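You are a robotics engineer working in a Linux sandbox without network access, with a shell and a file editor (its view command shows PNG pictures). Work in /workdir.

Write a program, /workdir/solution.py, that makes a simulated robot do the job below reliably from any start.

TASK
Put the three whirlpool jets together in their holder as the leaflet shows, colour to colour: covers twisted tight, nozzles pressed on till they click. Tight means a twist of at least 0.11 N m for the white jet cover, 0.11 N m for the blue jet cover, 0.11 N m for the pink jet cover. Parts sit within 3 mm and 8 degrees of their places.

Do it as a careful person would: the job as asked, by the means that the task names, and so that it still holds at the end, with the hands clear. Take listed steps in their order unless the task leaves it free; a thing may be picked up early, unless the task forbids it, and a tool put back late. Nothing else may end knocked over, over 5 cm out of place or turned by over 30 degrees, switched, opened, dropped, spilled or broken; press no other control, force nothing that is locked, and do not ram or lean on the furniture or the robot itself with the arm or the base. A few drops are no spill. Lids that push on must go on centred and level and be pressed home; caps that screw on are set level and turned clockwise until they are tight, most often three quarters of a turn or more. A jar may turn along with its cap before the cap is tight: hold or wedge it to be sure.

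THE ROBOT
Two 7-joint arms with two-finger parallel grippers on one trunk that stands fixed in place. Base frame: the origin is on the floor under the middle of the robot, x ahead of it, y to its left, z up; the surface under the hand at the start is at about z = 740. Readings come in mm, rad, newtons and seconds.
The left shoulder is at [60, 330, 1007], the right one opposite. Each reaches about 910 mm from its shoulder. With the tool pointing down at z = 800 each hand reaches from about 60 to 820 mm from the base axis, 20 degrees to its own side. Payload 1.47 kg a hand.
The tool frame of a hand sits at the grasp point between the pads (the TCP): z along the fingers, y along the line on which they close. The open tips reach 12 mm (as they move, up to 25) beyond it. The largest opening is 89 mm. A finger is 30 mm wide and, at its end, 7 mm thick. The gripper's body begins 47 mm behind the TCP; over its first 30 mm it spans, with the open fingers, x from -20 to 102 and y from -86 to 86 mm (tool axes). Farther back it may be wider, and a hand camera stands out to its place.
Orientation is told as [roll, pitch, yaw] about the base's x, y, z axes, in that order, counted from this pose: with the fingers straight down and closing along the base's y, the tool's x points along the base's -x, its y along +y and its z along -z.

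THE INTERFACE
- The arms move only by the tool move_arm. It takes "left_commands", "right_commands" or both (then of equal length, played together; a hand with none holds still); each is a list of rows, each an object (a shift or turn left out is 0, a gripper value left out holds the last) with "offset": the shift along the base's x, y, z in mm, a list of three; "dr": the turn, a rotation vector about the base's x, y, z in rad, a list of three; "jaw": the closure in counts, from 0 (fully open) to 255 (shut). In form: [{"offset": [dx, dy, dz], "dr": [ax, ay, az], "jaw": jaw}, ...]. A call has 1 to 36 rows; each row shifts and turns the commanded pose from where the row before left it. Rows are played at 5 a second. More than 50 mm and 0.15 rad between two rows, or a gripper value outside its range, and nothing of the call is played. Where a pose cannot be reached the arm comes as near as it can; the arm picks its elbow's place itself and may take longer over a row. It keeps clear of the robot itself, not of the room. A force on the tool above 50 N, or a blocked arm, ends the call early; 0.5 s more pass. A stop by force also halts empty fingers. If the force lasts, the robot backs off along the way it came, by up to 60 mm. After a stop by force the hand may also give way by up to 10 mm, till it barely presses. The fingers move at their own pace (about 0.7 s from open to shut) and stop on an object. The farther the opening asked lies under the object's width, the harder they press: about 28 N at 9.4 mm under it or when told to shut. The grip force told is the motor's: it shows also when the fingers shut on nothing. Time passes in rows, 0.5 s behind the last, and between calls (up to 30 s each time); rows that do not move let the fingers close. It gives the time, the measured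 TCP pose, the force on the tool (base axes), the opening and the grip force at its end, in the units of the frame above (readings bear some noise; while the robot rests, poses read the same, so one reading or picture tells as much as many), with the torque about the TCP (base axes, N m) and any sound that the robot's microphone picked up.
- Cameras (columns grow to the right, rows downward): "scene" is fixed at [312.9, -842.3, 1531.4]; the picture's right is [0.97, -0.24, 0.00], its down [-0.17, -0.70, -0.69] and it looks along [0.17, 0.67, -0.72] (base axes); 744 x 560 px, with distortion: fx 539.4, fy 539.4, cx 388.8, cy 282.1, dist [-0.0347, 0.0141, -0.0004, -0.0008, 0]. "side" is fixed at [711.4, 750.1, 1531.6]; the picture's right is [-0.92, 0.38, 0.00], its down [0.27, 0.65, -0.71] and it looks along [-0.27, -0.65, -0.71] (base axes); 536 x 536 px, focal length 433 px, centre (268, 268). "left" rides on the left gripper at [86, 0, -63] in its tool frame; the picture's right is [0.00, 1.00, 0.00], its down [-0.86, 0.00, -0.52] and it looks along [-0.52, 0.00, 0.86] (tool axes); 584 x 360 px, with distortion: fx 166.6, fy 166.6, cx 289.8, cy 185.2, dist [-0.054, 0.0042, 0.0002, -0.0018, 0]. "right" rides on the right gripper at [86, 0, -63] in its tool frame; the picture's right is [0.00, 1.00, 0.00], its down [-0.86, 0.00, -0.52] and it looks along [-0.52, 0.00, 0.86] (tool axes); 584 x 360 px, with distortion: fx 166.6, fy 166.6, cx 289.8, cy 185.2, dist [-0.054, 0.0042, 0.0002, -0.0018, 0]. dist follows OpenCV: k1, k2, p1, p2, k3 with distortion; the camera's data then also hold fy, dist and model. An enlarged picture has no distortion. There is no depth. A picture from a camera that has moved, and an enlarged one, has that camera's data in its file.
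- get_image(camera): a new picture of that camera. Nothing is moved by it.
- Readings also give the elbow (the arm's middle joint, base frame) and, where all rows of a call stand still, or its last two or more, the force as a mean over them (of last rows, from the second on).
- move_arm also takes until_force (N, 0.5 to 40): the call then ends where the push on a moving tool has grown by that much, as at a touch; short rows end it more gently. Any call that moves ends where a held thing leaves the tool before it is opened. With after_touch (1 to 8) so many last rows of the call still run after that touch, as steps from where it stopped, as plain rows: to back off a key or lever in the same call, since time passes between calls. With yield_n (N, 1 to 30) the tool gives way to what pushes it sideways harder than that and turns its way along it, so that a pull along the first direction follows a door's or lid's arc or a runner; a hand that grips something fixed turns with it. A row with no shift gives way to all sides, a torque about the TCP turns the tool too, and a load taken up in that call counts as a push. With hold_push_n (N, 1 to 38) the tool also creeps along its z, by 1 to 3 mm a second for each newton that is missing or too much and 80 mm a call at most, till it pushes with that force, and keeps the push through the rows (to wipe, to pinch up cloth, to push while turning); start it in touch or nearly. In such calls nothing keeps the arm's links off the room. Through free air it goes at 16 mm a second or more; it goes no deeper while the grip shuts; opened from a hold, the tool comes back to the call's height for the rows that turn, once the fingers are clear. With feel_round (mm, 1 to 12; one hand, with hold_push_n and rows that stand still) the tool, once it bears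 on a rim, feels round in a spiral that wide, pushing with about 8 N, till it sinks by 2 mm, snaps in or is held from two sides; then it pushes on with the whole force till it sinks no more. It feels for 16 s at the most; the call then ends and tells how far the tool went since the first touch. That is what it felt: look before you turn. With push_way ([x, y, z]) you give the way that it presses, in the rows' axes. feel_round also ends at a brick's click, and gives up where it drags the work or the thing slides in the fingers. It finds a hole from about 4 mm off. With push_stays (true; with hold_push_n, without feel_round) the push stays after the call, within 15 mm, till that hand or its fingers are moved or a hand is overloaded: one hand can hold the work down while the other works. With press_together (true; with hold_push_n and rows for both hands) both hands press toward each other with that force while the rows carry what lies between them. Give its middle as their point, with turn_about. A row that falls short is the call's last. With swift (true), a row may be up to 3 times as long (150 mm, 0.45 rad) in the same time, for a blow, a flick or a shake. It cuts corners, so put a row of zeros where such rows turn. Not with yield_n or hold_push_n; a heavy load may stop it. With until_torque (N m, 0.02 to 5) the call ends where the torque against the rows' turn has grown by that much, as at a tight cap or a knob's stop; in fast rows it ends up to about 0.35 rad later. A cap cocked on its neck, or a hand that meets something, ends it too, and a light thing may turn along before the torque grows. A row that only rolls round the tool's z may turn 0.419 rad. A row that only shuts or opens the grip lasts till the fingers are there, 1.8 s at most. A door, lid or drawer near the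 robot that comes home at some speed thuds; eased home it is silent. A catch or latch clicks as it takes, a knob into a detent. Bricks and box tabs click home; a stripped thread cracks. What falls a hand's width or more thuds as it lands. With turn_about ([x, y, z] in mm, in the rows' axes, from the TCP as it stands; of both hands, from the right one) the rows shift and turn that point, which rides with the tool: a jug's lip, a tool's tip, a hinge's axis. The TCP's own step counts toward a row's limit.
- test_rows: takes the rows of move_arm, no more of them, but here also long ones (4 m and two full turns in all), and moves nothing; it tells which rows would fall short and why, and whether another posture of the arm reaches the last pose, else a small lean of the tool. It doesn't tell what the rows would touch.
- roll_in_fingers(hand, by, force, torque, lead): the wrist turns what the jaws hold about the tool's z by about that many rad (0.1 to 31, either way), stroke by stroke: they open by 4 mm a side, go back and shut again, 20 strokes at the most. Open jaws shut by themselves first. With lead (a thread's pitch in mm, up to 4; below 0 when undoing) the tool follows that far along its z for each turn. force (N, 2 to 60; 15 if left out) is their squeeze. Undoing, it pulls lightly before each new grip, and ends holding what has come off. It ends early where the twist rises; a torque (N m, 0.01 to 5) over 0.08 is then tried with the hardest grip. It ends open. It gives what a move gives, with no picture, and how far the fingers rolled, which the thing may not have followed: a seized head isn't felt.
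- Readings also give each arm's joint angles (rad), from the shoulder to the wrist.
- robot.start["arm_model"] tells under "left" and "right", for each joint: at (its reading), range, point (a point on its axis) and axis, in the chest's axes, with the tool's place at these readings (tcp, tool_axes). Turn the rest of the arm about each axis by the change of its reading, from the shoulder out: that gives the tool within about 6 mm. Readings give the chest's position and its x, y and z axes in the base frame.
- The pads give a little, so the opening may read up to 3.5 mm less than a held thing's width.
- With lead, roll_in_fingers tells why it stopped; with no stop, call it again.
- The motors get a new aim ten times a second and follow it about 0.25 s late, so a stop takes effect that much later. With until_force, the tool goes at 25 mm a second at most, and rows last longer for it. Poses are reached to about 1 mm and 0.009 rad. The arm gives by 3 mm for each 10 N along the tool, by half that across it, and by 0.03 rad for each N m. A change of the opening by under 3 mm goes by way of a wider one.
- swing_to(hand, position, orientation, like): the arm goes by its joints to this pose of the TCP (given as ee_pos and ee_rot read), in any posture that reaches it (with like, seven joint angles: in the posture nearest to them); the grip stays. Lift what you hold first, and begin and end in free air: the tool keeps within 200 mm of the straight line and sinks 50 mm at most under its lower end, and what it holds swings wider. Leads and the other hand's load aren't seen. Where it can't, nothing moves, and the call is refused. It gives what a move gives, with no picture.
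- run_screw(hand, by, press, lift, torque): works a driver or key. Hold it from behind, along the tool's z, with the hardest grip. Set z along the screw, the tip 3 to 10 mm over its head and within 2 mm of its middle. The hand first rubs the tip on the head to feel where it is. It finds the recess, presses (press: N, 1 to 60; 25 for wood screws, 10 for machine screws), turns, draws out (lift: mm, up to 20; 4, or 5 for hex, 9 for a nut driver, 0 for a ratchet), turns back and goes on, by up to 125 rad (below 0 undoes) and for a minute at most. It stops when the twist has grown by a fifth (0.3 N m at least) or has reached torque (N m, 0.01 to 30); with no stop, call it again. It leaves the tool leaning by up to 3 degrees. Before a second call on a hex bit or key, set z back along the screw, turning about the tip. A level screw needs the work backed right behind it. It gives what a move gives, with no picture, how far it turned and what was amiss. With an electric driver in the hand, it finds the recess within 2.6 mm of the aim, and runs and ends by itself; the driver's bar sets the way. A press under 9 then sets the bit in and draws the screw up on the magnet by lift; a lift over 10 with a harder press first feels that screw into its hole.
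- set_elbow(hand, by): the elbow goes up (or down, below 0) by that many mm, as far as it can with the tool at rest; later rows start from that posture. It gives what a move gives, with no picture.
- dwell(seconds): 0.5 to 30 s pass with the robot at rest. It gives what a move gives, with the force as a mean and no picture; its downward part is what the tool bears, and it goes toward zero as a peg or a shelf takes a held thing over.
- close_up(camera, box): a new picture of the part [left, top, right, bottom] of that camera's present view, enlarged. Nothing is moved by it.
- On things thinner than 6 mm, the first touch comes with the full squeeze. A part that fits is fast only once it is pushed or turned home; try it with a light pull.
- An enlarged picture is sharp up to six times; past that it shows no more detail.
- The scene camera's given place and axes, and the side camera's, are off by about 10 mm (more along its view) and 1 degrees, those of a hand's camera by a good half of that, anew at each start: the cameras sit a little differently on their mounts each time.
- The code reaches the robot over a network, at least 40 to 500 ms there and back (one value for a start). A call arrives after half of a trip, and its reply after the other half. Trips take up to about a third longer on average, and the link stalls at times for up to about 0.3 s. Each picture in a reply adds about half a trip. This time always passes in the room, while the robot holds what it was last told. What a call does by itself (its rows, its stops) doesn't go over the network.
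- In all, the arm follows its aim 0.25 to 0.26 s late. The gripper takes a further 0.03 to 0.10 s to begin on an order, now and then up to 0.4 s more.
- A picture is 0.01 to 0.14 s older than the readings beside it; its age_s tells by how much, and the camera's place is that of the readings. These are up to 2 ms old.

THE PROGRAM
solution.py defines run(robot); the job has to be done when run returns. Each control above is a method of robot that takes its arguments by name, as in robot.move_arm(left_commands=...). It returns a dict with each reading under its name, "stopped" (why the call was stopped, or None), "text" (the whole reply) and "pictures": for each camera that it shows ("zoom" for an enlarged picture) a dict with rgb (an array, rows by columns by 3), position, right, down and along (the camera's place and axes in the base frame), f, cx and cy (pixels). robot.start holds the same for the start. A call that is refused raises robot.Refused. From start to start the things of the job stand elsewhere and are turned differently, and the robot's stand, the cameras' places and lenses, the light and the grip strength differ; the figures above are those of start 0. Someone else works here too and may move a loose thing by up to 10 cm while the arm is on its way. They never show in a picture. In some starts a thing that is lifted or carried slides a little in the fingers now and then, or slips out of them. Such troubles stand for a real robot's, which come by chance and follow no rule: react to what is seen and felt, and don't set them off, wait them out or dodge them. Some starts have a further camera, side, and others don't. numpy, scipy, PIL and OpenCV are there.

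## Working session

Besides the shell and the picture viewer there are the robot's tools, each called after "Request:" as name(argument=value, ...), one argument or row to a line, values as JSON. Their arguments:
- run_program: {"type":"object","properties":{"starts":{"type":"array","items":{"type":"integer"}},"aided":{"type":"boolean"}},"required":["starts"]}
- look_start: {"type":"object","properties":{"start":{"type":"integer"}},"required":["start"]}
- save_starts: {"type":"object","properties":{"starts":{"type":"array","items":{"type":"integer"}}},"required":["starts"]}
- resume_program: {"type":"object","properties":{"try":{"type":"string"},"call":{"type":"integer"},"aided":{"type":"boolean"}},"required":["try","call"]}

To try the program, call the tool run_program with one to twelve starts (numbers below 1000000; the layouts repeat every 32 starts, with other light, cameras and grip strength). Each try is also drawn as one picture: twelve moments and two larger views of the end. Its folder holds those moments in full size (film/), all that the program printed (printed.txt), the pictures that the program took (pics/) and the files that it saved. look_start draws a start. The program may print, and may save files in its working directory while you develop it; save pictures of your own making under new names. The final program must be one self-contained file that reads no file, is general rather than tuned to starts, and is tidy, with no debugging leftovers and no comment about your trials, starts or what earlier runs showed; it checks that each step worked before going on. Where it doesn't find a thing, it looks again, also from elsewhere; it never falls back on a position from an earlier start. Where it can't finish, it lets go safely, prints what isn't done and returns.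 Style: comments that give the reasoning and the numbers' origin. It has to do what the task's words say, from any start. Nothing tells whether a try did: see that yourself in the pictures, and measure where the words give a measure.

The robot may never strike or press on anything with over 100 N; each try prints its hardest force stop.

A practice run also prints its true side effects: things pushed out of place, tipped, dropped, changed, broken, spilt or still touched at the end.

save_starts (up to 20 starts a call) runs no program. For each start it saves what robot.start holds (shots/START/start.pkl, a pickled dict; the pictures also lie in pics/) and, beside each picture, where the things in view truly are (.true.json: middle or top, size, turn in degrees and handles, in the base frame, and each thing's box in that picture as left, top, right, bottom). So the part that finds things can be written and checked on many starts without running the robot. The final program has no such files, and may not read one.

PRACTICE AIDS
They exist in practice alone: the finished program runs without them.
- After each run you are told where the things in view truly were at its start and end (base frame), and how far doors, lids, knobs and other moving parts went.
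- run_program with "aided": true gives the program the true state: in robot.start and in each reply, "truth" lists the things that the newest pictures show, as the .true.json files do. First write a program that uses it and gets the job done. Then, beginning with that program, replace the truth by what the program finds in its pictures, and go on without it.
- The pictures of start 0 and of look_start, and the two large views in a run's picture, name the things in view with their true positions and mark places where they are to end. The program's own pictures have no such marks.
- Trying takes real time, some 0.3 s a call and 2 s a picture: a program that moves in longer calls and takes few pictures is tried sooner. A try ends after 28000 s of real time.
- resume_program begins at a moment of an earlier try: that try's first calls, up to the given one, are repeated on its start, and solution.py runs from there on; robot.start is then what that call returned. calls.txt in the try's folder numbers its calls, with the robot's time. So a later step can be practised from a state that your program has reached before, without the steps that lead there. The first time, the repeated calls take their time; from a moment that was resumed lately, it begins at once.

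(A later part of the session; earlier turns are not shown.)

```bash
cd /workdir; wc -l src/*; cat work/build.sh; cat src/a_head.py src/b_shapes.py
```

```text
    97 src/a_head.py
   208 src/b_shapes.py
   202 src/c_view.py
   243 src/d_arm.py
    77 src/e_calib.py
    62 src/f_table.py
   219 src/g_parts.py
    75 src/g_parts_fallen.py
   284 src/h_plan.py
   271 src/i_job.py
   353 src/j_job.py
  2091 total
#!/bin/bash
# build.sh [main.py] : dev build; no argument: final build
cd /workdir
if [ -n "$1" ]; then cat src/[a-y]_*.py work/dbg.py "work/$1" > solution.py; else cat src/[a-y]_*.py | grep -v '#DBG' > solution.py; fi
python3 -c "import ast;ast.parse(open('solution.py').read())" && wc -l solution.py
"""Assemble three whirlpool jets in their holder, in the order of the leaflet.

Lengths are in mm, angles in rad, forces in N, all in the robot's base frame unless said otherwise.
"""
from dataclasses import dataclass, field
from functools import cached_property, lru_cache
from itertools import product

import cv2
import numpy as np
from scipy import ndimage
from scipy.optimize import least_squares
from scipy.spatial.transform import Rotation

UP = np.array([0.0, 0.0, 1.0])
TABLE = 740.0


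# ----------------------------------------------------------------------------------------------
# Geometry
# ----------------------------------------------------------------------------------------------

def turn(vector):
    return Rotation.from_rotvec(vector).as_matrix()


def about_z(angle):
    return turn([0.0, 0.0, angle])


def rotvec(matrix):
    return Rotation.from_matrix(matrix).as_rotvec()


def wrap(angle, period=2 * np.pi):
    return (angle + period / 2) % period - period / 2


def heading(vector):
    return float(np.arctan2(vector[1], vector[0]))


def level(angle, length=1.0):
    """The horizontal vector of that heading."""
    return length * np.array([np.cos(angle), np.sin(angle), 0.0])


def at_height(point, z):
    return np.array([point[0], point[1], z], float)


def apart(a, b):
    """Horizontal distance."""
    return float(np.hypot(a[0] - b[0], a[1] - b[1]))


def box_corners(x, y, z):
    return np.array([[a, b, c] for a in x for b in y for c in z], float)


def plan_grid(x_range, y_range, z, cell):
    """Points of a horizontal grid, indexed [x, y]."""
    x, y = np.meshgrid(np.arange(*x_range, cell), np.arange(*y_range, cell), indexing='ij')
    return np.dstack([x, y, np.full(x.shape, float(z))])


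@dataclass
class Pose:
    """A frame: its origin p and its axes as the columns of R."""
    p: np.ndarray
    R: np.ndarray = field(default_factory=lambda: np.eye(3))

    def __matmul__(self, other):
        return Pose(self.p + self.R @ other.p, self.R @ other.R)

    def inverse(self):
        return Pose(-self.R.T @ self.p, self.R.T)

    def apply(self, points):
        return np.asarray(points, float) @ self.R.T + self.p

    def shifted(self, offset):
        return Pose(self.p + offset, self.R)

    @property
    def yaw(self):
        return heading(self.R[:, 0])

    @property
    def tilt(self):
        return float(np.arccos(np.clip(self.R[2, 2], -1, 1)))


def angle_between(a, b):
    return float(np.linalg.norm(rotvec(a.R @ b.R.T)))


# ----------------------------------------------------------------------------------------------
# The things of the job. Sizes were measured in enlarged pictures from several sides, to about
# 0.3 mm. A part's frame has its origin in the middle of its underside and z along its axis.
# ----------------------------------------------------------------------------------------------

def arc(radius, z, centre=(0.0, 0.0), start=0.0, span=2 * np.pi, count=60):
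    """Edge points as rows of [point, tangent]."""
    a = start + span * (np.arange(count) + 0.5) / count
    return np.column_stack([centre[0] + radius * np.cos(a), centre[1] + radius * np.sin(a),
                            np.full(count, float(z)), -np.sin(a), np.cos(a), np.zeros(count)])


def segment(a, b, count):
    """Edge points along a straight edge, short of its corners."""
    a, b = np.array(a, float), np.array(b, float)
    points = a + np.linspace(0.12, 0.88, count)[:, None] * (b - a)
    return np.hstack([points, np.tile((b - a) / np.linalg.norm(b - a), (count, 1))])


def silhouette(profile, eye, count=90):
    """Edge points on the outline of a convex body of revolution, as seen from eye."""
    cloud = np.vstack([arc(r, z, count=96)[:, :3] for r, z in profile])
    sight = cloud.mean(0) - eye
    sight /= np.linalg.norm(sight)
    across = np.linalg.svd(sight[None])[2][1:]
    flat = (cloud - eye) @ across.T / ((cloud - eye) @ sight)[:, None]
    order = cv2.convexHull((1000 * flat).astype(np.float32), returnPoints=False)[:, 0]
    order = np.append(order, order[0])
    run = np.append(0, np.cumsum(np.linalg.norm(np.diff(flat[order], axis=0), axis=1)))
    where = (np.arange(count) + 0.5) / count * run[-1]
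    k = np.searchsorted(run, where) - 1
    a, b = cloud[order[k]], cloud[order[k + 1]]
    points = a + ((where - run[k]) / (run[k + 1] - run[k]))[:, None] * (b - a)
    return np.hstack([points, (b - a) / np.linalg.norm(b - a, axis=1)[:, None]])


def hidden_by_drum(points, eye, radius, bottom, top):
    """Which points lie behind an upright cylinder round the z axis."""
    hidden = np.zeros(len(points), bool)
    if eye[2] > top:
        for z in np.linspace(bottom, top, 9):
            share = (z - points[:, 2]) / (eye[2] - points[:, 2])
            crossing = points[:, :2] + share[:, None] * (eye[:2] - points[:, :2])
            hidden |= (share > 0) & (np.linalg.norm(crossing, axis=1) < radius)
    return hidden


RING_PITCH = 125.0
RING_INNER, RING_OUTER = 45.0, 51.1
PLATE_TOP, RING_TOP, LABEL_TOP = 7.7, 15.5, 8.3
LABEL_X = -67.3
PLATE_X, PLATE_Y = (-77.0, 60.0), 191.0


def holder_edges(eye):
    """The holder's frame: origin under the middle ring, y along the row, the slots toward -x."""
    edges = []
    for y in (-RING_PITCH, 0.0, RING_PITCH):
        # A colour label is 50 x 12 inside a black border 2 wide.
        for half_x, half_y in ((6.0, 25.0), (8.0, 27.0)):
            corners = [(LABEL_X + sx * half_x, y + sy * half_y, LABEL_TOP)
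                       for sx, sy in ((1, 1), (-1, 1), (-1, -1), (1, -1))]
            for k in range(4):
                edges.append(segment(corners[k - 1], corners[k], 5 if k % 2 else 12))
        # A ring shows its outer foot toward the eye; on its far side, its inner foot and outer top.
        for radius, z, toward in ((RING_OUTER, PLATE_TOP, True), (RING_OUTER, RING_TOP, False),
                                  (RING_INNER, PLATE_TOP, False)):
            ring = arc(radius, z, (0.0, y), -np.pi + 0.35, 2 * np.pi - 0.7, 40)
            outward = np.column_stack([ring[:, 4], -ring[:, 3]])
            facing = np.sum(outward * (eye[:2] - ring[:, :2]), axis=1) > 0
            edges.append(ring[facing == toward])
    return np.vstack(edges)


RIM_TOP, HOUSING_FLOOR = 28.0, 3.8
LUG_END, LUG_HALF, LUG_FOOT, LUG_TOP = 52.9, 5.9, 1.9, 10.7
STUD_CIRCLE, STUD_RADIUS, STUD_TOP, STUD_DOT = 34.0, 5.5, 20.0, 3.2
KNOB_RADIUS, COVER_TOP = 19.0, 12.3


def lug_edges(eye):
    """The outline of the housing's lug, a box along the housing's x. Its creases are left out: they glint."""
    front = eye[0] > LUG_END
    z = LUG_FOOT if front else LUG_TOP
    edges = [segment((LUG_END, -LUG_HALF, z), (LUG_END, LUG_HALF, z), 8)]
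    for y in (LUG_HALF, -LUG_HALF):
        side = eye[1] / y > 1
        z = LUG_FOOT if side else LUG_TOP
        edges.append(segment((45, y, z), (LUG_END, y, z), 8))
        if side != front:
            edges.append(segment((LUG_END, y, LUG_FOOT), (LUG_END, y, LUG_TOP), 6))
    edges = np.vstack(edges)
    return edges[~hidden_by_drum(edges[:, :3], eye, HOUSING.radius + 0.5, LUG_FOOT, RIM_TOP)]


def stud_edges(eye):
    """The black dots on the cover's two studs, which lie on the cover's x axis."""
    edges = np.vstack([arc(STUD_DOT, STUD_TOP, (x, 0.0), count=16) for x in (STUD_CIRCLE, -STUD_CIRCLE)])
    return edges[~hidden_by_drum(edges[:, :3], eye, KNOB_RADIUS + 0.5, STUD_TOP, COVER.height)]


def lathe(corners, spacing):
    """Points on the surface that a line through these (radius, z) corners sweeps round the z axis."""
    rings = [np.linspace(a, b, int(np.hypot(a[0] - b[0], a[1] - b[1]) / spacing) + 2)
             for a, b in zip(corners, corners[1:])]
    return np.vstack([arc(r, z, count=int(2 * np.pi * r / spacing) + 1)[:, :3] for r, z in np.vstack(rings)])


@dataclass(frozen=True, eq=False)
class Shape:
    """A kind of part. Its outlines are given as (radius, z)."""
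    name: str
    radius: float
    height: float
    profile: tuple          # the convex main body
    upper: tuple            # its upper side, from the axis to the rim
    circles: tuple          # the sharp circles that show from above
    skin: tuple             # a circle on which its colour shows
    grip: float             # its width where it is held
    tips: float             # height of the fingertips over its underside when it is held
    topples: float          # how far it can be tilted after a fall on the holder, which is 60 high at most
    below: tuple = ()       # the sharp circles that show from below
    hollow: float = 0.0     # how deep its underside is hollowed out inside its rim
    marks: object = None    # gives the edges that tell its yaw; None for a round part
    period: float = 0.0     # the turn after which it looks the same

    def round_edges(self, eye):
        slant = 0.25 * np.hypot(*eye[:2])
        circles = [c for c in self.circles if eye[2] > c[1] + slant] + [c for c in self.below if eye[2] < -slant]
        return np.vstack([silhouette(self.profile, eye)] + [arc(r, z) for r, z in circles])

    def edges(self, eye):
        return np.vstack([self.round_edges(eye), self.marks(eye)]) if self.marks else self.round_edges(eye)

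    def hull(self, margin=0.0):
        """A few points round the main body."""
        return np.vstack([arc(self.radius + margin, z, count=24)[:, :3]
                          for z in (-margin, self.profile[-1][1] + margin)])

    @cached_property
    def surface(self):
        """Points all over it, close enough to leave no cell of the map out."""
        points = [lathe(self.upper + ((self.radius, 0.0), (self.upper[0][0], 0.0)), 1.3)]
        if self is HOUSING:
            points.append(plan_grid((self.radius, LUG_END), (-LUG_HALF, LUG_HALF), LUG_TOP, 1.3).reshape(-1, 3))
        if self is COVER:
            stud = lathe(((0.0, STUD_TOP), (STUD_RADIUS, STUD_TOP)), 1.3)
            points += [stud + [x, 0.0, 0.0] for x in (STUD_CIRCLE, -STUD_CIRCLE)]
        return np.vstack(points)

    @cached_property
    def bearing_points(self):
        """Points that it can rest on. They lie 2 inside its rim, as a cell of the map is that wide."""
        rim = self.radius - 2.0
        corners = ((6.0, self.hollow), (rim, self.hollow)) + tuple((r - 2.0, z) for r, z in self.profile[1:])
        return np.vstack([lathe(corners, 2.0 + self.radius / 10), arc(rim, 0.0, count=int(2.5 * rim))[:, :3]])


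# The housing is as wide as the open hand, so it is held by its steel pin. The impeller is held by
# the hub above its vanes, the cover by its knob.
HOUSING = Shape('housing', 44.0, 32.0, profile=((44.0, 1.3), (44.0, 26.7), (43.0, RIM_TOP)),
                upper=((0.0, 32.0), (2.5, 32.0), (2.5, HOUSING_FLOOR), (40.0, HOUSING_FLOOR), (40.0, RIM_TOP),
                       (44.0, RIM_TOP)),
                circles=((40.0, RIM_TOP),), skin=(42.0, RIM_TOP), grip=5.5, tips=14.0, topples=0.6,
                marks=lug_edges, period=2 * np.pi)
BUSH = Shape('bush', 8.0, 8.0, profile=((8.0, 0.0), (8.0, 8.0)), upper=((4.0, 8.0), (8.0, 8.0)),
             circles=((8.0, 8.0), (4.25, 8.0)), below=((8.0, 0.0), (4.25, 0.0)), skin=(6.2, 8.0),
             grip=16.0, tips=1.3, topples=np.pi / 2)
# Below z = 6 the impeller's rim is a mirror, which shows no edge against the table.
IMPELLER = Shape('impeller', 26.0, 25.0, profile=((26.2, 6.0), (26.0, 8.0)),
                 upper=((3.0, 25.0), (8.0, 25.0), (8.0, 14.0), (26.0, 14.0)),
                 circles=((7.9, 25.0), (3.25, 25.0)), skin=(18.0, 8.0), grip=15.5, tips=15.5, topples=1.2)
COVER = Shape('cover', 48.0, 32.3, profile=((48.0, 0.6), (48.0, 11.0), (47.1, COVER_TOP)),
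              upper=((0.0, 32.3), (KNOB_RADIUS, 32.3), (KNOB_RADIUS, COVER_TOP), (48.0, COVER_TOP)),
              circles=(), skin=(43.0, COVER_TOP), grip=37.0, tips=17.0, topples=0.7, hollow=8.5,
              marks=stud_edges, period=np.pi)
NOZZLE = Shape('nozzle', 9.5, 17.5, profile=((9.5, 0.0), (9.5, 11.0), (8.3, 14.8), (6.15, 17.0), (4.0, 17.5)),
               upper=((0.0, 17.5), (4.0, 17.5), (8.3, 14.8), (9.5, 11.0)),
               circles=((3.95, 17.5),), below=((9.4, 0.0), (5.6, 0.0)), skin=(6.5, 16.7),
               grip=19.0, tips=3.0, topples=np.pi)
# In the leaflet's order.
SHAPES = (HOUSING, BUSH, IMPELLER, COVER, NOZZLE)
# These are alike for all jets; the others have their jet's colour.
PLAIN = (BUSH, IMPELLER)
# These fit between the pads whichever way they lie.
SMALL = (BUSH, NOZZLE)


@dataclass(eq=False)
class Part:
    shape: Shape
    pose: Pose
    ring: int = None        # the ring whose label has its colour; None where any ring will do
    sure: bool = True       # False while it has only been seen in part or poorly
    fallen: bool = False    # it may lie in any way, and not just upright on the table

    @property
    def middle(self):
        return self.pose.apply([0.0, 0.0, self.shape.height / 2])

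    @property
    def foot(self):
        """The point under its middle, at the height of its lowest point."""
        axis = self.pose.R[:, 2]
        corners = self.shape.upper + ((self.shape.radius, 0.0),)
        return at_height(self.middle, self.pose.p[2] + min(z * axis[2] - r * np.hypot(*axis[:2]) for r, z in corners))
```

```bash
cd /workdir; cat src/i_job.py
```

```text
# ----------------------------------------------------------------------------------------------
# The hands: moving about, looking, taking hold and letting go
# ----------------------------------------------------------------------------------------------

# A touch: well above the force readings' noise of 1 N, and gentle on the parts.
TOUCH = 8.0
# The last look at a part is taken with the fingertips this high, just over the highest parts.
HOVER = 42.0


def upright(pose, z):
    return Pose(at_height(pose.p, z), about_z(pose.yaw))


class Hands:
    def __init__(self, robot):
        self.link = Link(robot)
        self.arms = self.link.arms
        self.table = Table()
        self.arm = self.arms[0]     # the arm at work; the other one rests

    def safe_height(self, start, goal, gap=None):
        """The TCP's height that leaves 8 mm over everything within 12 mm of the hand and its load on this way."""
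        arm = self.arm
        points = hand_points(round(arm.gap if gap is None else gap))
        if arm.load:
            points = np.vstack([points, arm.load.pose.apply(arm.load.shape.hull())])
        heights = self.table.heights(12.0)
        flat = arm.path(*(Pose(at_height(end.p, 0.0), end.R) for end in (start, goal)), arm.wound(start), 12.0)
        return min(8.0 - min(clearance(heights, pose, points) for pose in flat), TABLE + 260.0)

    def clear_of_things(self, pose, gap):
        """The pose, raised as far as need be."""
        return Pose(at_height(pose.p, max(pose.p[2], self.safe_height(pose, pose, gap))), pose.R)

    def cross(self, goal, gap=None):
        """Up, across and down to a pose. A load is kept low, so that it has no long fall if it slips out."""
        arm = self.arm
        z = self.safe_height(arm.aim, goal, gap)
        raised, over = (Pose(at_height(end.p, max(end.p[2], z)), end.R) for end in (arm.aim, goal))
        pace = CARRY if arm.load else FAST
        if raised.p[2] > arm.aim.p[2] + 1:
            arm.go(raised, step=pace / 2)
        arm.go(over, goal, step=(pace, pace / 2), gap=gap)
        self.check_hold()

    def mend_posture(self):
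        """Bring the elbow back up. Tells whether the hand was moved for that.

        The elbow drifts sideways as the hand turns. From 0.7 rad on, the shoulder can flip over as
        the hand moves in or out, and then runs into its stop.
        """
        arm = self.arm
        if arm.swivel > 1.3:
            open_air = np.array([450.0, arm.side * 280.0, TABLE + 240.0])
            self.cross(Pose(open_air, tool_axes(arm.bearing(open_air) + arm.side * np.clip(arm.winding, 1.0, 5.0))))
        elif arm.swivel > 0.6 and not arm.load:
            raised = self.clear_of_things(arm.aim.shifted(-50.0 * UP), None).shifted(50.0 * UP)
            if not arm.reaches(raised):
                return False
            arm.go(raised)
        else:
            return False
        arm.raise_elbow()
        return True

    def travel(self, goal, gap=None):
        self.mend_posture()
        self.cross(goal, gap)
        if self.mend_posture():
            self.cross(goal)

    def rest(self, arm):
        """Beside its shoulder and 220 over the table a hand is out of the other one's way."""
        pose = Pose(np.array([340.0, arm.side * 430.0, TABLE + 220.0]), tool_axes(arm.side * 0.8))
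        if not arm.is_at(pose):
            self.arm = arm
            self.travel(pose, FULL_GAP)

    def use(self, arm):
        for other in self.arms:
            if other is not arm:
                self.rest(other)
        self.arm = arm

    def hover(self, point, lean=0.0):
        """Bring the open hand to a point, or as near to it as the arm gets, with the camera looking outward."""
        arm = self.arm
        point = np.array([point[0], arm.side * max(arm.side * point[1], 10.0 - OTHER_SIDE), point[2]])
        pose = Pose(point, tool_axes(arm.bearing(point) + arm.side * 0.35, lean))
        for _ in range(60):
            if arm.reaches(pose):
                return self.travel(self.clear_of_things(pose, FULL_GAP), FULL_GAP)
            pose = pose.shifted(level(arm.bearing(point), -10.0 if arm.stretch(pose) > 400 else 10.0))
        raise Trouble(f'the {arm.name} hand cannot get over the place')

    def scan_from(self, point, lean=0.0):
        self.hover(point, lean)
        self.table.scan(self.arm)

    def survey(self, arm, shift=0.0):
        """Scan the arm's half of the table. A picture reaches from 160 before the hand to 290 past it."""
        self.use(arm)
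        for x, y, lean in ((540, 140, 0.0), (370, 140, 0.0), (370, 420, 0.0), (540, 420, 0.0),
                           (720, 420, 0.25), (700, 140, 0.25)):
            self.scan_from(np.array([x + shift, arm.holder.p[1] + arm.side * (y + shift), TABLE + 205.0]), lean)

    def see(self, part, reach):
        """A new look at a part of known place. Gives it as seen, or None if it isn't within reach of there."""
        shape = part.shape
        view = self.arm.zoom(part.middle, 1.2 * shape.radius + reach + 3)
        for other in self.table.placed:
            if other.shape is NOZZLE and apart(other.middle, part.middle) > 10:
                view.cover(other.pose.apply(NOZZLE.hull(1.0)))
        pose, share = locate(view, shape, part.pose, reach)
        dbg('SEE', shape.name, share, 'moved', pose.p - part.pose.p, 'yaw', np.degrees(wrap(pose.yaw - part.pose.yaw, shape.period or 7)), 'ring', part.ring, ring_of([view], Part(shape, pose), self.arm.label_hues))  #DBG
        if share < FITS:
            return None
        return Part(shape, pose, ring_of([view], Part(shape, pose), self.arm.label_hues), share > FITS_WELL)

    def hunt(self, shape, centre, reach):
        """Look from three sides for parts of this shape that lie in any way within reach of a place, and note them."""
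        self.use(min(self.arms, key=lambda arm: apart(arm.shoulder, centre) - 100.0 * (arm is self.arm)))
        arm, centre, views = self.arm, at_height(centre, TABLE + 15.0), []
        # The camera rides 86 behind the hand, so these places put it round the centre, 190 over the table.
        for ahead, aside in ((-10.0, 0.0), (55.0, 55.0), (55.0, -55.0)):
            self.hover(centre + about_z(arm.bearing(centre)) @ [ahead, aside, 100.0])
            views.append(arm.zoom(centre, reach + shape.radius + 5.0))
        found = []
        for _ in range(3):
            pose, share = find_fallen(views, shape, centre, reach, self.table.heights(0.0))
            dbg('HUNT', shape.name, centre, reach, share)  #DBG
            if share < FITS_WELL:
                break
            part = Part(shape, pose, fallen=True)
            part.ring = ring_of(views, part, arm.label_hues)
            self.table.add(part)
            found.append(part)
        return found

    def grip(self, grasp):
        """Come down round a part, close on it and lift it off."""
        arm, part, shape = grasp.arm, grasp.part, grasp.part.shape
        self.table.forget(part)
        arm.go(Pose(at_height(grasp.pose.p - grasp.slide, arm.aim.p[2]), grasp.pose.R), step=5.0, gap=grasp.gap)
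        if grasp.gap < shape.grip + PLAY:
            arm.settle()
        touched = arm.lower(grasp.pose.p[2] + 9.0, TOUCH, step=4.5)
        if not touched:
            arm.settle(1.0)
            touched = arm.lower(grasp.pose.p[2], TOUCH)
        if touched and arm.pose.p[2] > grasp.pose.p[2] + 2.0:
            raise Trouble(f'the fingers met something on their way down to the {shape.name}')
        if touched:
            arm.move(arm.aim.shifted(1.5 * UP))
        if grasp.slide.any():
            arm.move(arm.aim.shifted(grasp.slide), step=1.0, until_force=TOUCH / 2)
        held = arm.pose.inverse() @ part.pose
        arm.set_gap(0.0)
        dbg('HELD', held.p, 'gap', arm.gap)  #DBG
        if not is_about(arm.gap, np.clip(arm.gap, least_width(part, grasp.pose), shape.grip)):
            raise Trouble(f'the fingers closed to {arm.gap:.0f} mm, which is not the {shape.name}')
        # Closing brings the part to the middle between the fingers.
        middle = Part(shape, held).middle if part.fallen else held.p
        arm.load, arm.width = Part(shape, held.shifted([0.0, -middle[1], 0.0]), part.ring, fallen=part.fallen), arm.gap
        arm.go(arm.aim.shifted(9.0 * UP - grasp.slide / 3), step=3.0)

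    def push_out(self, part):
        """Push a part out from between two jets. Shut, the fingers are 27 thick; the covers leave 29."""
        x, y, _ = self.arm.holder.inverse().apply(part.middle)
        for arm, yaw in product(sorted(self.arms, key=lambda other: other is not self.arm), (0.0, np.pi)):
            # From 32 before the narrowest place, till the part is 50 past it, with the tips 3 over the plate.
            start, end = (arm.holder @ Pose(np.array([np.copysign(1.0, x) * along, np.copysign(RING_PITCH / 2, y),
                                                      PLATE_TOP + 3.0 + tip_depth(0.0)]), tool_axes(yaw))
                          for along in (-32.0, 25.0))
            if arm.reaches(start) and arm.reaches(end) and abs(arm.wound(start) - arm.wound(end)) < 1:
                break
        else:
            return
        self.use(arm)
        over = self.clear_of_things(start, 0.0)
        self.travel(over, 0.0)
        arm.go(over, step=5.0)
        arm.settle()
        self.table.forget(part)
        if not arm.lower(start.p[2], TOUCH, step=3.0):
            arm.settle()
            arm.move(end, step=3.0, until_force=1.5 * TOUCH)
            arm.move(start, step=5.0, until_force=1.5 * TOUCH)
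        arm.go(Pose(at_height(arm.aim.p, over.p[2]), over.R), step=5.0)

    def check_hold(self):
        arm = self.arm
        if arm.load and not is_about(arm.gap, arm.width):
            raise Trouble(f'the {arm.load.shape.name} has slipped (the gap is now {arm.gap:.0f} mm)')

    def measure_load(self):
        """See how the part sits in the fingers; it may have slid along the pads or rocked between them."""
        arm, shape = self.arm, self.arm.load.shape
        self.check_hold()
        guess = arm.pose @ arm.load.pose
        view = arm.zoom(Part(shape, guess).middle, 1.2 * shape.radius + 10, with_load=True)
        x, y, z = arm.pose.R.T
        none = np.zeros(3)
        flat = [[*(3 * x), *none], [*y, *none]] + ([[*none, *(0.1 * guess.R[:, 2])]] if shape.marks else [])
        pose = slide_onto_edges(view, guess, shape.round_edges, 3.0, shape.height / 2)
        if shape is HOUSING:
            # It can turn about its pin between the pads.
            pose = find_yaw(view, shape, pose) or pose
        pose, share = refine([view], pose, shape.edges, flat, (8.0, 4.0, 2.0))
        dbg('LOAD', shape.name, share, (arm.pose.inverse() @ pose).p - arm.load.pose.p, rotvec(pose.R @ guess.R.T) @ arm.pose.R)  #DBG
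        # One picture tells a part's distance only to 1 mm, so its height is kept unless it has clearly moved.
        if share < 0.7 or np.linalg.norm(pose.p - guess.p) > 2.0:
            fits = []
            for rock in (0.0, 0.15, -0.15, 0.3, -0.3, 0.5, -0.5):
                trial = Pose(arm.pose.p + 20 * z, turn(rock * y)) @ guess.shifted(-arm.pose.p - 20 * z)
                trial = slide_onto_edges(view, trial, shape.round_edges, 12.0, shape.height / 2)
                fits.append(refine([view], trial, shape.edges, flat + [[*(5 * z), *none], [*none, *(0.2 * y)]],
                                   (12.0, 6.0, 3.0, 2.0)))
            free, free_share = max(fits, key=lambda fit: fit[1])
            dbg('FREE', shape.name, free_share, (arm.pose.inverse() @ free).p - arm.load.pose.p, rotvec(free.R @ guess.R.T) @ arm.pose.R)  #DBG
            if free_share > share + 0.05:
                pose, share = free, free_share
        if share < 0.5:
            raise Trouble(f'the {shape.name} has shifted in the fingers')
        arm.load.pose = arm.pose.inverse() @ pose

    def let_go(self, rise):
        """Open a little, so that the fingers touch nothing else, and lift them straight off the part."""
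        arm = self.arm
        arm.set_gap(arm.gap + 10.0)
        arm.load = None
        arm.go(arm.aim.shifted(12.0 * UP), arm.aim.shifted(rise * UP), step=(4.0, 10.0))

    def put_down(self, seat):
        """Set the load on the table, as upright as the hand can lean. Tells whether its place is then known."""
        arm, load = self.arm, self.arm.load
        tool = resting_place(self.table, self.arms, arm, seat)
        dbg('REST', (tool @ load.pose).p, 'lean/tilt/fall', righting(load.shape, load.pose)[0], (tool @ load.pose).tilt, righting(load.shape, load.pose)[2])  #DBG
        self.travel(tool.shifted((25.0 if load.fallen else 14.0) * UP))
        arm.lower(tool.p[2] - 4.0, TOUCH / 2)
        self.check_hold()
        pose = arm.pose @ load.pose
        dbg('SET', pose.p, arm.pose.p[2] - tool.p[2])  #DBG
        if arm.pose.p[2] > tool.p[2] + 6.0 and not load.fallen:
            self.table.bare &= ~cells_within(pose.apply(load.shape.hull()))
            raise Trouble(f'the {load.shape.name} touched before it was down on the table')
        self.let_go(HOVER - load.shape.tips)
        if pose.tilt < 0.15:
            self.table.add(Part(load.shape, upright(pose, arm.holder.p[2]), load.ring))
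        return pose.tilt < 0.15

    def back_off(self):
        """After a step that failed: find out whether the hand still holds its part, and lift it clear."""
        arm = self.arm
        if arm.load:
            arm.set_gap(0.0)
            # Empty fingers close to under 1 mm; the thinnest thing that is held, the pin, is 5 thick.
            arm.load.fallen, arm.width = True, arm.gap
            if arm.gap < 2.5:
                arm.load = None
        if not arm.load:
            arm.set_gap(arm.gap + 10.0)
        arm.move(arm.aim.shifted(10.0 * UP), arm.aim.shifted(45.0 * UP), step=(3.0, 10.0))


def is_about(gap, width):
    """The pads give, so the gap may read up to 3.5 less than a part's width."""
    return -3.5 < gap - width < 2.5
```

```bash
cd /workdir; cat src/j_job.py
```

```text
# ----------------------------------------------------------------------------------------------
# The job
# ----------------------------------------------------------------------------------------------

# Twice the 0.11 N m that count as tight; the fingers hold 0.5.
TIGHT = 0.22
STILL = {'offset': [0.0, 0.0, 0.0]}


class Job(Hands):
    def __init__(self, robot):
        super().__init__(robot)
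        # The seats that are still empty, in the leaflet's order: each step is done for all three jets.
        self.seats = [Seat(shape, ring, stud) for shape in SHAPES for ring in (2, 0, 1)
                      for stud in ((1, -1) if shape is NOZZLE else (0,))]

    # Finding

    def set_up(self):
        holder, _ = max((find_holder(arm.lens) for arm in self.arms), key=lambda found: found[1])
        for arm in self.arms:
            self.use(arm)
            holder = self.measure_holder(holder)
            self.survey(arm)
        self.table.map_ground(holder)

    def measure_holder(self, guess):
        """Calibrate the working arm's camera on the holder. If that fails, the holder is sought anew from higher up."""
        arm = self.arm
        for offset in (0.0, 25.0, -15.0):
            try:
                if offset:
                    self.hover(np.array([430.0 + 2 * offset, arm.side * (80.0 - 2 * offset), TABLE + 290.0]))
                    guess, _ = find_holder(arm.look())
                arm.mount, arm.holder = calibrate(guess, calibration_views(arm, guess, offset))
                return arm.holder
            except Trouble as trouble:
                self.tell(trouble)
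        raise GiveUp('the holder was not found')

    def lacks(self, seat):
        """Whether fewer parts of this seat's kind are known than are still needed."""
        return len(self.parts_for(seat)) < sum(other.kind == seat.kind for other in self.seats)

    def hunt_round(self, seat, near, distance):
        """While a part is lacking, hunt for it at the strange patches on the table and on the holder, nearest first."""
        shape, holder = seat.shape, self.arm.holder
        places = [(middle, 15.0 + radius) for middle, radius in self.table.strange_patches()
                  if radius < 2 * shape.radius + 6]
        # A part that leans on the plate's edge has its middle up to a radius beyond it.
        places += [(holder.apply([np.mean(PLATE_X), y, 0.0]), np.ptp(PLATE_X) / 2 + shape.radius + 10.0)
                   for y in (-RING_PITCH, 0.0, RING_PITCH)]
        for centre, reach in sorted(places, key=lambda place: apart(place[0], near) - 0.5 * place[1]):
            if self.lacks(seat) and apart(centre, near) < distance + reach:
                self.hunt(shape, centre, reach)

    def search(self, seat, near):
        """Look for a part that has gone from a place. One that was moved or has fallen lies within 200 of it."""
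        if self.lacks(seat):
            self.scan_from(at_height(near, TABLE + 190.0))
            self.hunt_round(seat, near, 200.0)

    def wider_searches(self, seat):
        """Search the whole table again, pausing after each stage."""
        yield
        for shift in (0.0, -70.0):
            for part in self.table.loose:
                part.sure = part.fallen or (part.sure and part.shape is not seat.shape)
            for arm in sorted(self.arms, key=lambda other: other is not self.arm):
                self.survey(arm, shift)
                self.table.map_ground(arm.holder)
                yield
            self.hunt_round(seat, self.arm.holder.p, np.inf)
            yield

    def parts_for(self, seat):
        return [part for part in self.table.loose if seat.takes(part)]

    def grasps(self, seat):
        """Grasps of the parts for this seat, or None for each that has none. A fallen one comes first, as it may lie in the way."""
        for part in self.parts_for(seat):
            if part.fallen:
                yield best_grasp(self.table, self.arms, self.arm, [part], seat)
                yield wall_grasp(self.table, self.arms, part)
        yield best_grasp(self.table, self.arms, self.arm, [part for part in self.parts_for(seat) if not part.fallen], seat)

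    def choose(self, seat):
        """A grasp of a part for this seat."""
        for _ in self.wider_searches(seat):
            for part in self.parts_for(seat):
                if is_wedged(self.arm.holder, part):
                    self.push_out(part)
                    self.search(seat, part.middle)
            for grasp in filter(None, self.grasps(seat)):
                return grasp
        raise GiveUp(f'no {seat.shape.name} was found that a hand can take')

    def look_again(self, seat, part):
        """A part wasn't seen well where it was thought to stand: it has been moved, or it lies askew."""
        self.tell(f'the {part.shape.name} is not seen where it was')
        self.table.forget(part)
        self.search(seat, part.middle)
        for other in self.parts_for(seat):
            if not other.fallen and apart(other.middle, part.middle) < 12:
                self.table.forget(other)
                self.hunt(part.shape, other.middle, 25.0)

    def try_grasp(self, seat, grasp):
        """Go to a part, look at it once more and take it. If it lies otherwise than planned, gives a new grasp."""
        arm, part, shape = grasp.arm, grasp.part, grasp.part.shape
        dbg('GRASP', arm.name, shape.name, part.pose.p, 'yaw/tip', *yaw_and_tipping(grasp.pose.R), 'wound', arm.wound(grasp.pose), 'stretch', arm.stretch(grasp.pose), 'cost', grasp.cost, 'gap', grasp.gap, part.fallen)  #DBG
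        self.use(arm)
        # A fallen part has just been seen from three sides. Wide open, the fingers hide less of a standing one.
        gap = grasp.gap if part.fallen else FULL_GAP
        self.travel(self.clear_of_things(grasp.pose.shifted((HOVER - shape.tips) * UP), gap), gap)
        if part.fallen:
            return self.grip(grasp)
        seen = self.see(Part(shape, upright(part.pose, arm.holder.p[2]), part.ring), 12.0)
        if not (seen and seen.sure):
            self.look_again(seat, part)
            return self.choose(seat)
        part.pose, part.ring = seen.pose, seen.ring
        exact = best_grasp(self.table, self.arms, arm, filter(seat.takes, [part]), seat)
        if exact and exact.arm is arm and angle_between(exact.pose, grasp.pose) < 0.6:
            return self.grip(exact)
        return exact or self.choose(seat)

    def pick_up(self, seat):
        grasp = self.choose(seat)
        for _ in range(6):
            try:
                grasp = self.try_grasp(seat, grasp)
            except Trouble:
                self.table.failed.append(grasp.pose)
                raise
            if self.arm.load:
                return
        raise Trouble(f'the {seat.shape.name} could not be seen well enough')

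    # Assembling

    def find_seat(self, seat):
        """Look at what is to carry the part. Gives the seat's pose, or None if that isn't seen in its place."""
        arm = self.arm
        nominal = seat.pose(arm.holder)
        if seat.shape is HOUSING:
            view = arm.zoom(nominal.apply([10.0, 0.0, 0.0]), 75.0)
            holder, share = refine([view], arm.holder, holder_edges, SLIDE + SPIN, (6.0, 3.0, 2.0))
            dbg('RING', share, seat.pose(holder).p - nominal.p, holder.yaw)  #DBG
            return seat.pose(holder) if share > FITS else None
        expected = seat.base.pose(arm.holder)
        base = self.see(Part(seat.base.shape, expected, seat.ring), 4.0)
        if base is None:
            return None
        # A cover's studs are taken as seen, whichever end is which; a housing's yaw is that of the slot.
        yaw = expected.yaw + (wrap(base.pose.yaw - expected.yaw, np.pi) if seat.shape is NOZZLE else 0.0)
        return Pose(base.pose.p, about_z(yaw)) @ seat.on_base()

    def approach(self, seat):
        """Bring the load to 10 mm over its entry. Gives the pose in which it is to end."""
        arm, shape = self.arm, seat.shape
        tool = seating(arm, arm.load.pose, seat, arm.winding)[1]
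        look = look_pose(tool, shape)
        z = self.safe_height(look, tool)
        for higher in (4.0, 30.0):
            self.travel(Pose(at_height(look.p, z + higher), look.R))
            target = self.find_seat(seat)
            if target:
                break
        else:
            raise Trouble(f'the seat of the {shape.name} is not seen as it should be')
        yaw = (tool @ arm.load.pose).yaw
        if shape.period:
            yaw = target.yaw + shape.period * round(wrap(yaw - target.yaw) / shape.period)
        goal = Pose(target.p, about_z(yaw))
        tool = goal @ arm.load.pose.inverse()
        arm.go(Pose(at_height(tool.p, z), tool.R), tool.shifted((seat.entry + 10.0) * UP), step=(12.0, 5.0))
        return goal

    def above(self, goal):
        """How far the load's underside is over its seat."""
        return float((self.arm.pose @ self.arm.load.pose).p[2] - goal.p[2])

    def enter(self, seat, goal, force, past):
        """Line the load up as it sits in the fingers now, and lower it till it bears or is so far past its seat."""
        arm = self.arm
        if self.above(goal) < seat.entry + 7.0:
            arm.go(arm.aim.shifted((seat.entry + 10.0 - self.above(goal)) * UP), step=3.0)
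        self.measure_load()
        arm.go((goal @ arm.load.pose.inverse()).shifted((seat.entry + 3.0) * UP), step=1.5)
        arm.settle()
        dbg('LINED', (arm.pose @ arm.load.pose).p - goal.p)  #DBG
        arm.lower(arm.pose.p[2] - self.above(goal) - past, force)
        dbg('SUNK', (arm.pose @ arm.load.pose).p - goal.p, self.link.reply.get('heard'))  #DBG
        self.check_hold()

    def feel_in(self, seat, goal):
        """If the load bears on the top of its pin, rim or stud, feel round for the way in."""
        arm = self.arm
        if self.above(goal) > seat.entry - 2.0:
            arm.play([STILL] * 3, hold_push_n=TOUCH, feel_round=4.0)
            arm.aim = arm.pose
            dbg('FELT', (arm.pose @ arm.load.pose).p - goal.p)  #DBG
            self.check_hold()

    def sink(self, seat, goal, home):
        """Lower the load onto its seat. It has to come within home of it."""
        # A housing that stops short lies on its lug, beside the slot. The slot leaves 0.02 rad to each side.
        for angle in (0.0, 0.02, -0.02, 0.0, 0.04, -0.04) if seat.shape is HOUSING else (0.0, 0.0):
            self.enter(seat, Pose(goal.p, about_z(angle) @ goal.R), TOUCH, 3.0)
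            # Held by its pin, a housing would only rock under a push.
            if seat.shape is not HOUSING:
                self.feel_in(seat, goal)
            if self.above(goal) < home:
                return
        raise Trouble(f'the {seat.shape.name} stopped {self.above(goal):.0f} mm over its seat')

    def twist(self, goal):
        """Turn the cover clockwise under a light push till it is tight."""
        arm = self.arm
        start = yaw_and_tipping(arm.pose.R)[0]
        options = dict(hold_push_n=6.0, turn_about=((goal.p - arm.pose.p) * [1, 1, 0]).tolist())
        # The twist begins to grow after 2.4 rad. From there the rows are short, so that the stop is gentle.
        stopped = (arm.play([{'dr': [0, 0, -0.13]}] * 18, until_torque=TIGHT, **options)
                   or arm.play([{'dr': [0, 0, -0.035]}] * 34, until_torque=TIGHT, **options))
        arm.aim = arm.pose
        turned = (start - yaw_and_tipping(arm.pose.R)[0] + 0.5) % (2 * np.pi) - 0.5
        dbg('TWIST', stopped, turned, self.above(goal))  #DBG
        self.check_hold()
        if 'torque' not in str(stopped) or turned < COVER_TURN - 0.4:
            # Undone again, or the housing would come up with it.
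            rows = int(turned / 0.13) + 1
            arm.play([{'dr': [0, 0, turned / rows]}] * rows, **dict(options, hold_push_n=2.0))
            arm.aim = arm.pose
            raise Trouble(f'the cover did not come tight; it turned by {np.degrees(turned):.0f} degrees')

    def press(self, seat, goal):
        """Press a nozzle home. Tells whether it was heard to click, which takes about 9 N."""
        arm = self.arm
        for feel in (False, True):
            # The arm gives under the push, so it is aimed well past the seat.
            self.enter(seat, goal, 15.0, 9.0)
            if 'snap' in self.link.heard:
                return True
            if feel:
                self.feel_in(seat, goal)
            if self.above(goal) < seat.entry - 2.0:
                arm.lower(arm.pose.p[2] - self.above(goal) - 9.0, 10.0)
            # One that is down may be fast without having been heard; lifting it would lift the jet.
            if 'snap' in self.link.heard or self.above(goal) < 1.5:
                return 'snap' in self.link.heard
        raise Trouble(f'the nozzle did not click; it stopped {self.above(goal):.0f} mm over its seat')

    def is_seated(self, part):
        """Whether a part that was let go is seen on its seat. One picture may deceive, so a no is checked with three."""
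        seen = self.see(part, 4.0)
        if seen and apart(seen.middle, part.middle) < 3.0:
            return True
        for other in self.hunt(part.shape, part.middle, 25.0):
            if np.linalg.norm(other.middle - part.middle) + part.shape.radius * other.pose.tilt < 3.5:
                self.table.forget(other)
                return True
        return False

    def assemble(self, seat):
        arm, shape = self.arm, seat.shape
        goal = self.approach(seat)
        self.link.heard = ''
        if shape is NOZZLE:
            is_fast = self.press(seat, goal)
        elif shape is COVER:
            self.sink(seat, goal, COVER_DRAW + 2.5)
            self.twist(goal)
            is_fast = True
        else:
            self.sink(seat, goal, 2.0 if shape is HOUSING else 2.5)
            is_fast = False
        # Up till the fingertips are 15 over the jet.
        self.let_go(max(seat.entry, shape.height, COVER.height - COVER_TOP) + 15.0 - shape.tips)
        arm.go(arm.aim.shifted(15.0 * UP), gap=FULL_GAP, step=5.0)
        part = Part(shape, goal, seat.ring)
        if not is_fast and not self.is_seated(part):
            raise Trouble(f'the {shape.name} is not on its seat')
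        self.table.placed.append(part)

    def fill(self, seat):
        """Get a part onto its seat. It may have to be set down on the way, or be found again after a mishap."""
        dbg('=====', seat.shape.name, seat.ring, seat.stud, len(_LOG)); _checkpoint(self)  #DBG
        mishap = None
        for _ in range(14):
            try:
                if mishap is not None:
                    self.back_off()
                    if not self.arm.load:
                        self.search(seat, mishap)
                mishap = None
                if not self.arm.load:
                    self.pick_up(seat)
                arm = self.arm
                if not arm.load.fallen and seating(arm, arm.load.pose, seat, 0.0):
                    return self.assemble(seat)
                if not self.put_down(seat):
                    self.search(seat, arm.pose.p)
            except Trouble as trouble:
                self.tell(trouble)
                mishap = self.arm.pose.p if mishap is None else mishap
        raise GiveUp(f'the {seat.shape.name} could not be put on its seat')

    def work(self):
        self.set_up()
        while self.seats:
            self.fill(self.seats[0])
            self.seats.pop(0)

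    def finish(self):
        """Set down whatever is still held, and take both hands clear of the table."""
        for arm in sorted(self.arms, key=lambda other: other is not self.arm):
            self.arm = arm
            try:
                if arm.load:
                    self.back_off()
                if arm.load:
                    self.put_down(self.seats[0])
            except Trouble as trouble:
                self.tell(trouble)
                # Then it is left where it first bears, straight below.
                if arm.load:
                    arm.lower(TABLE, TOUCH / 2)
            try:
                if arm.load:
                    self.let_go(HOVER)
                self.rest(arm)
            except Trouble as trouble:
                self.tell(trouble)

    def tell(self, news):
        dbg('TROUBLE', news)  #DBG
        print(f'{self.link.reply["clock"]:.0f} s: {news}.')


def run(robot):
    job = Job(robot)
    try:
        job.work()
    except Exception as reason:
        dbg(_tb.format_exc())  #DBG
        # Whatever the cause, the hands still have to let go safely.
        job.tell(f'giving up: {reason}')
    job.finish()
    if job.seats:
        print('Not done:', ', '.join(f'{seat.shape.name} of jet {seat.ring + 1}' for seat in job.seats))
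    else:
        print('All three jets are put together.')
```

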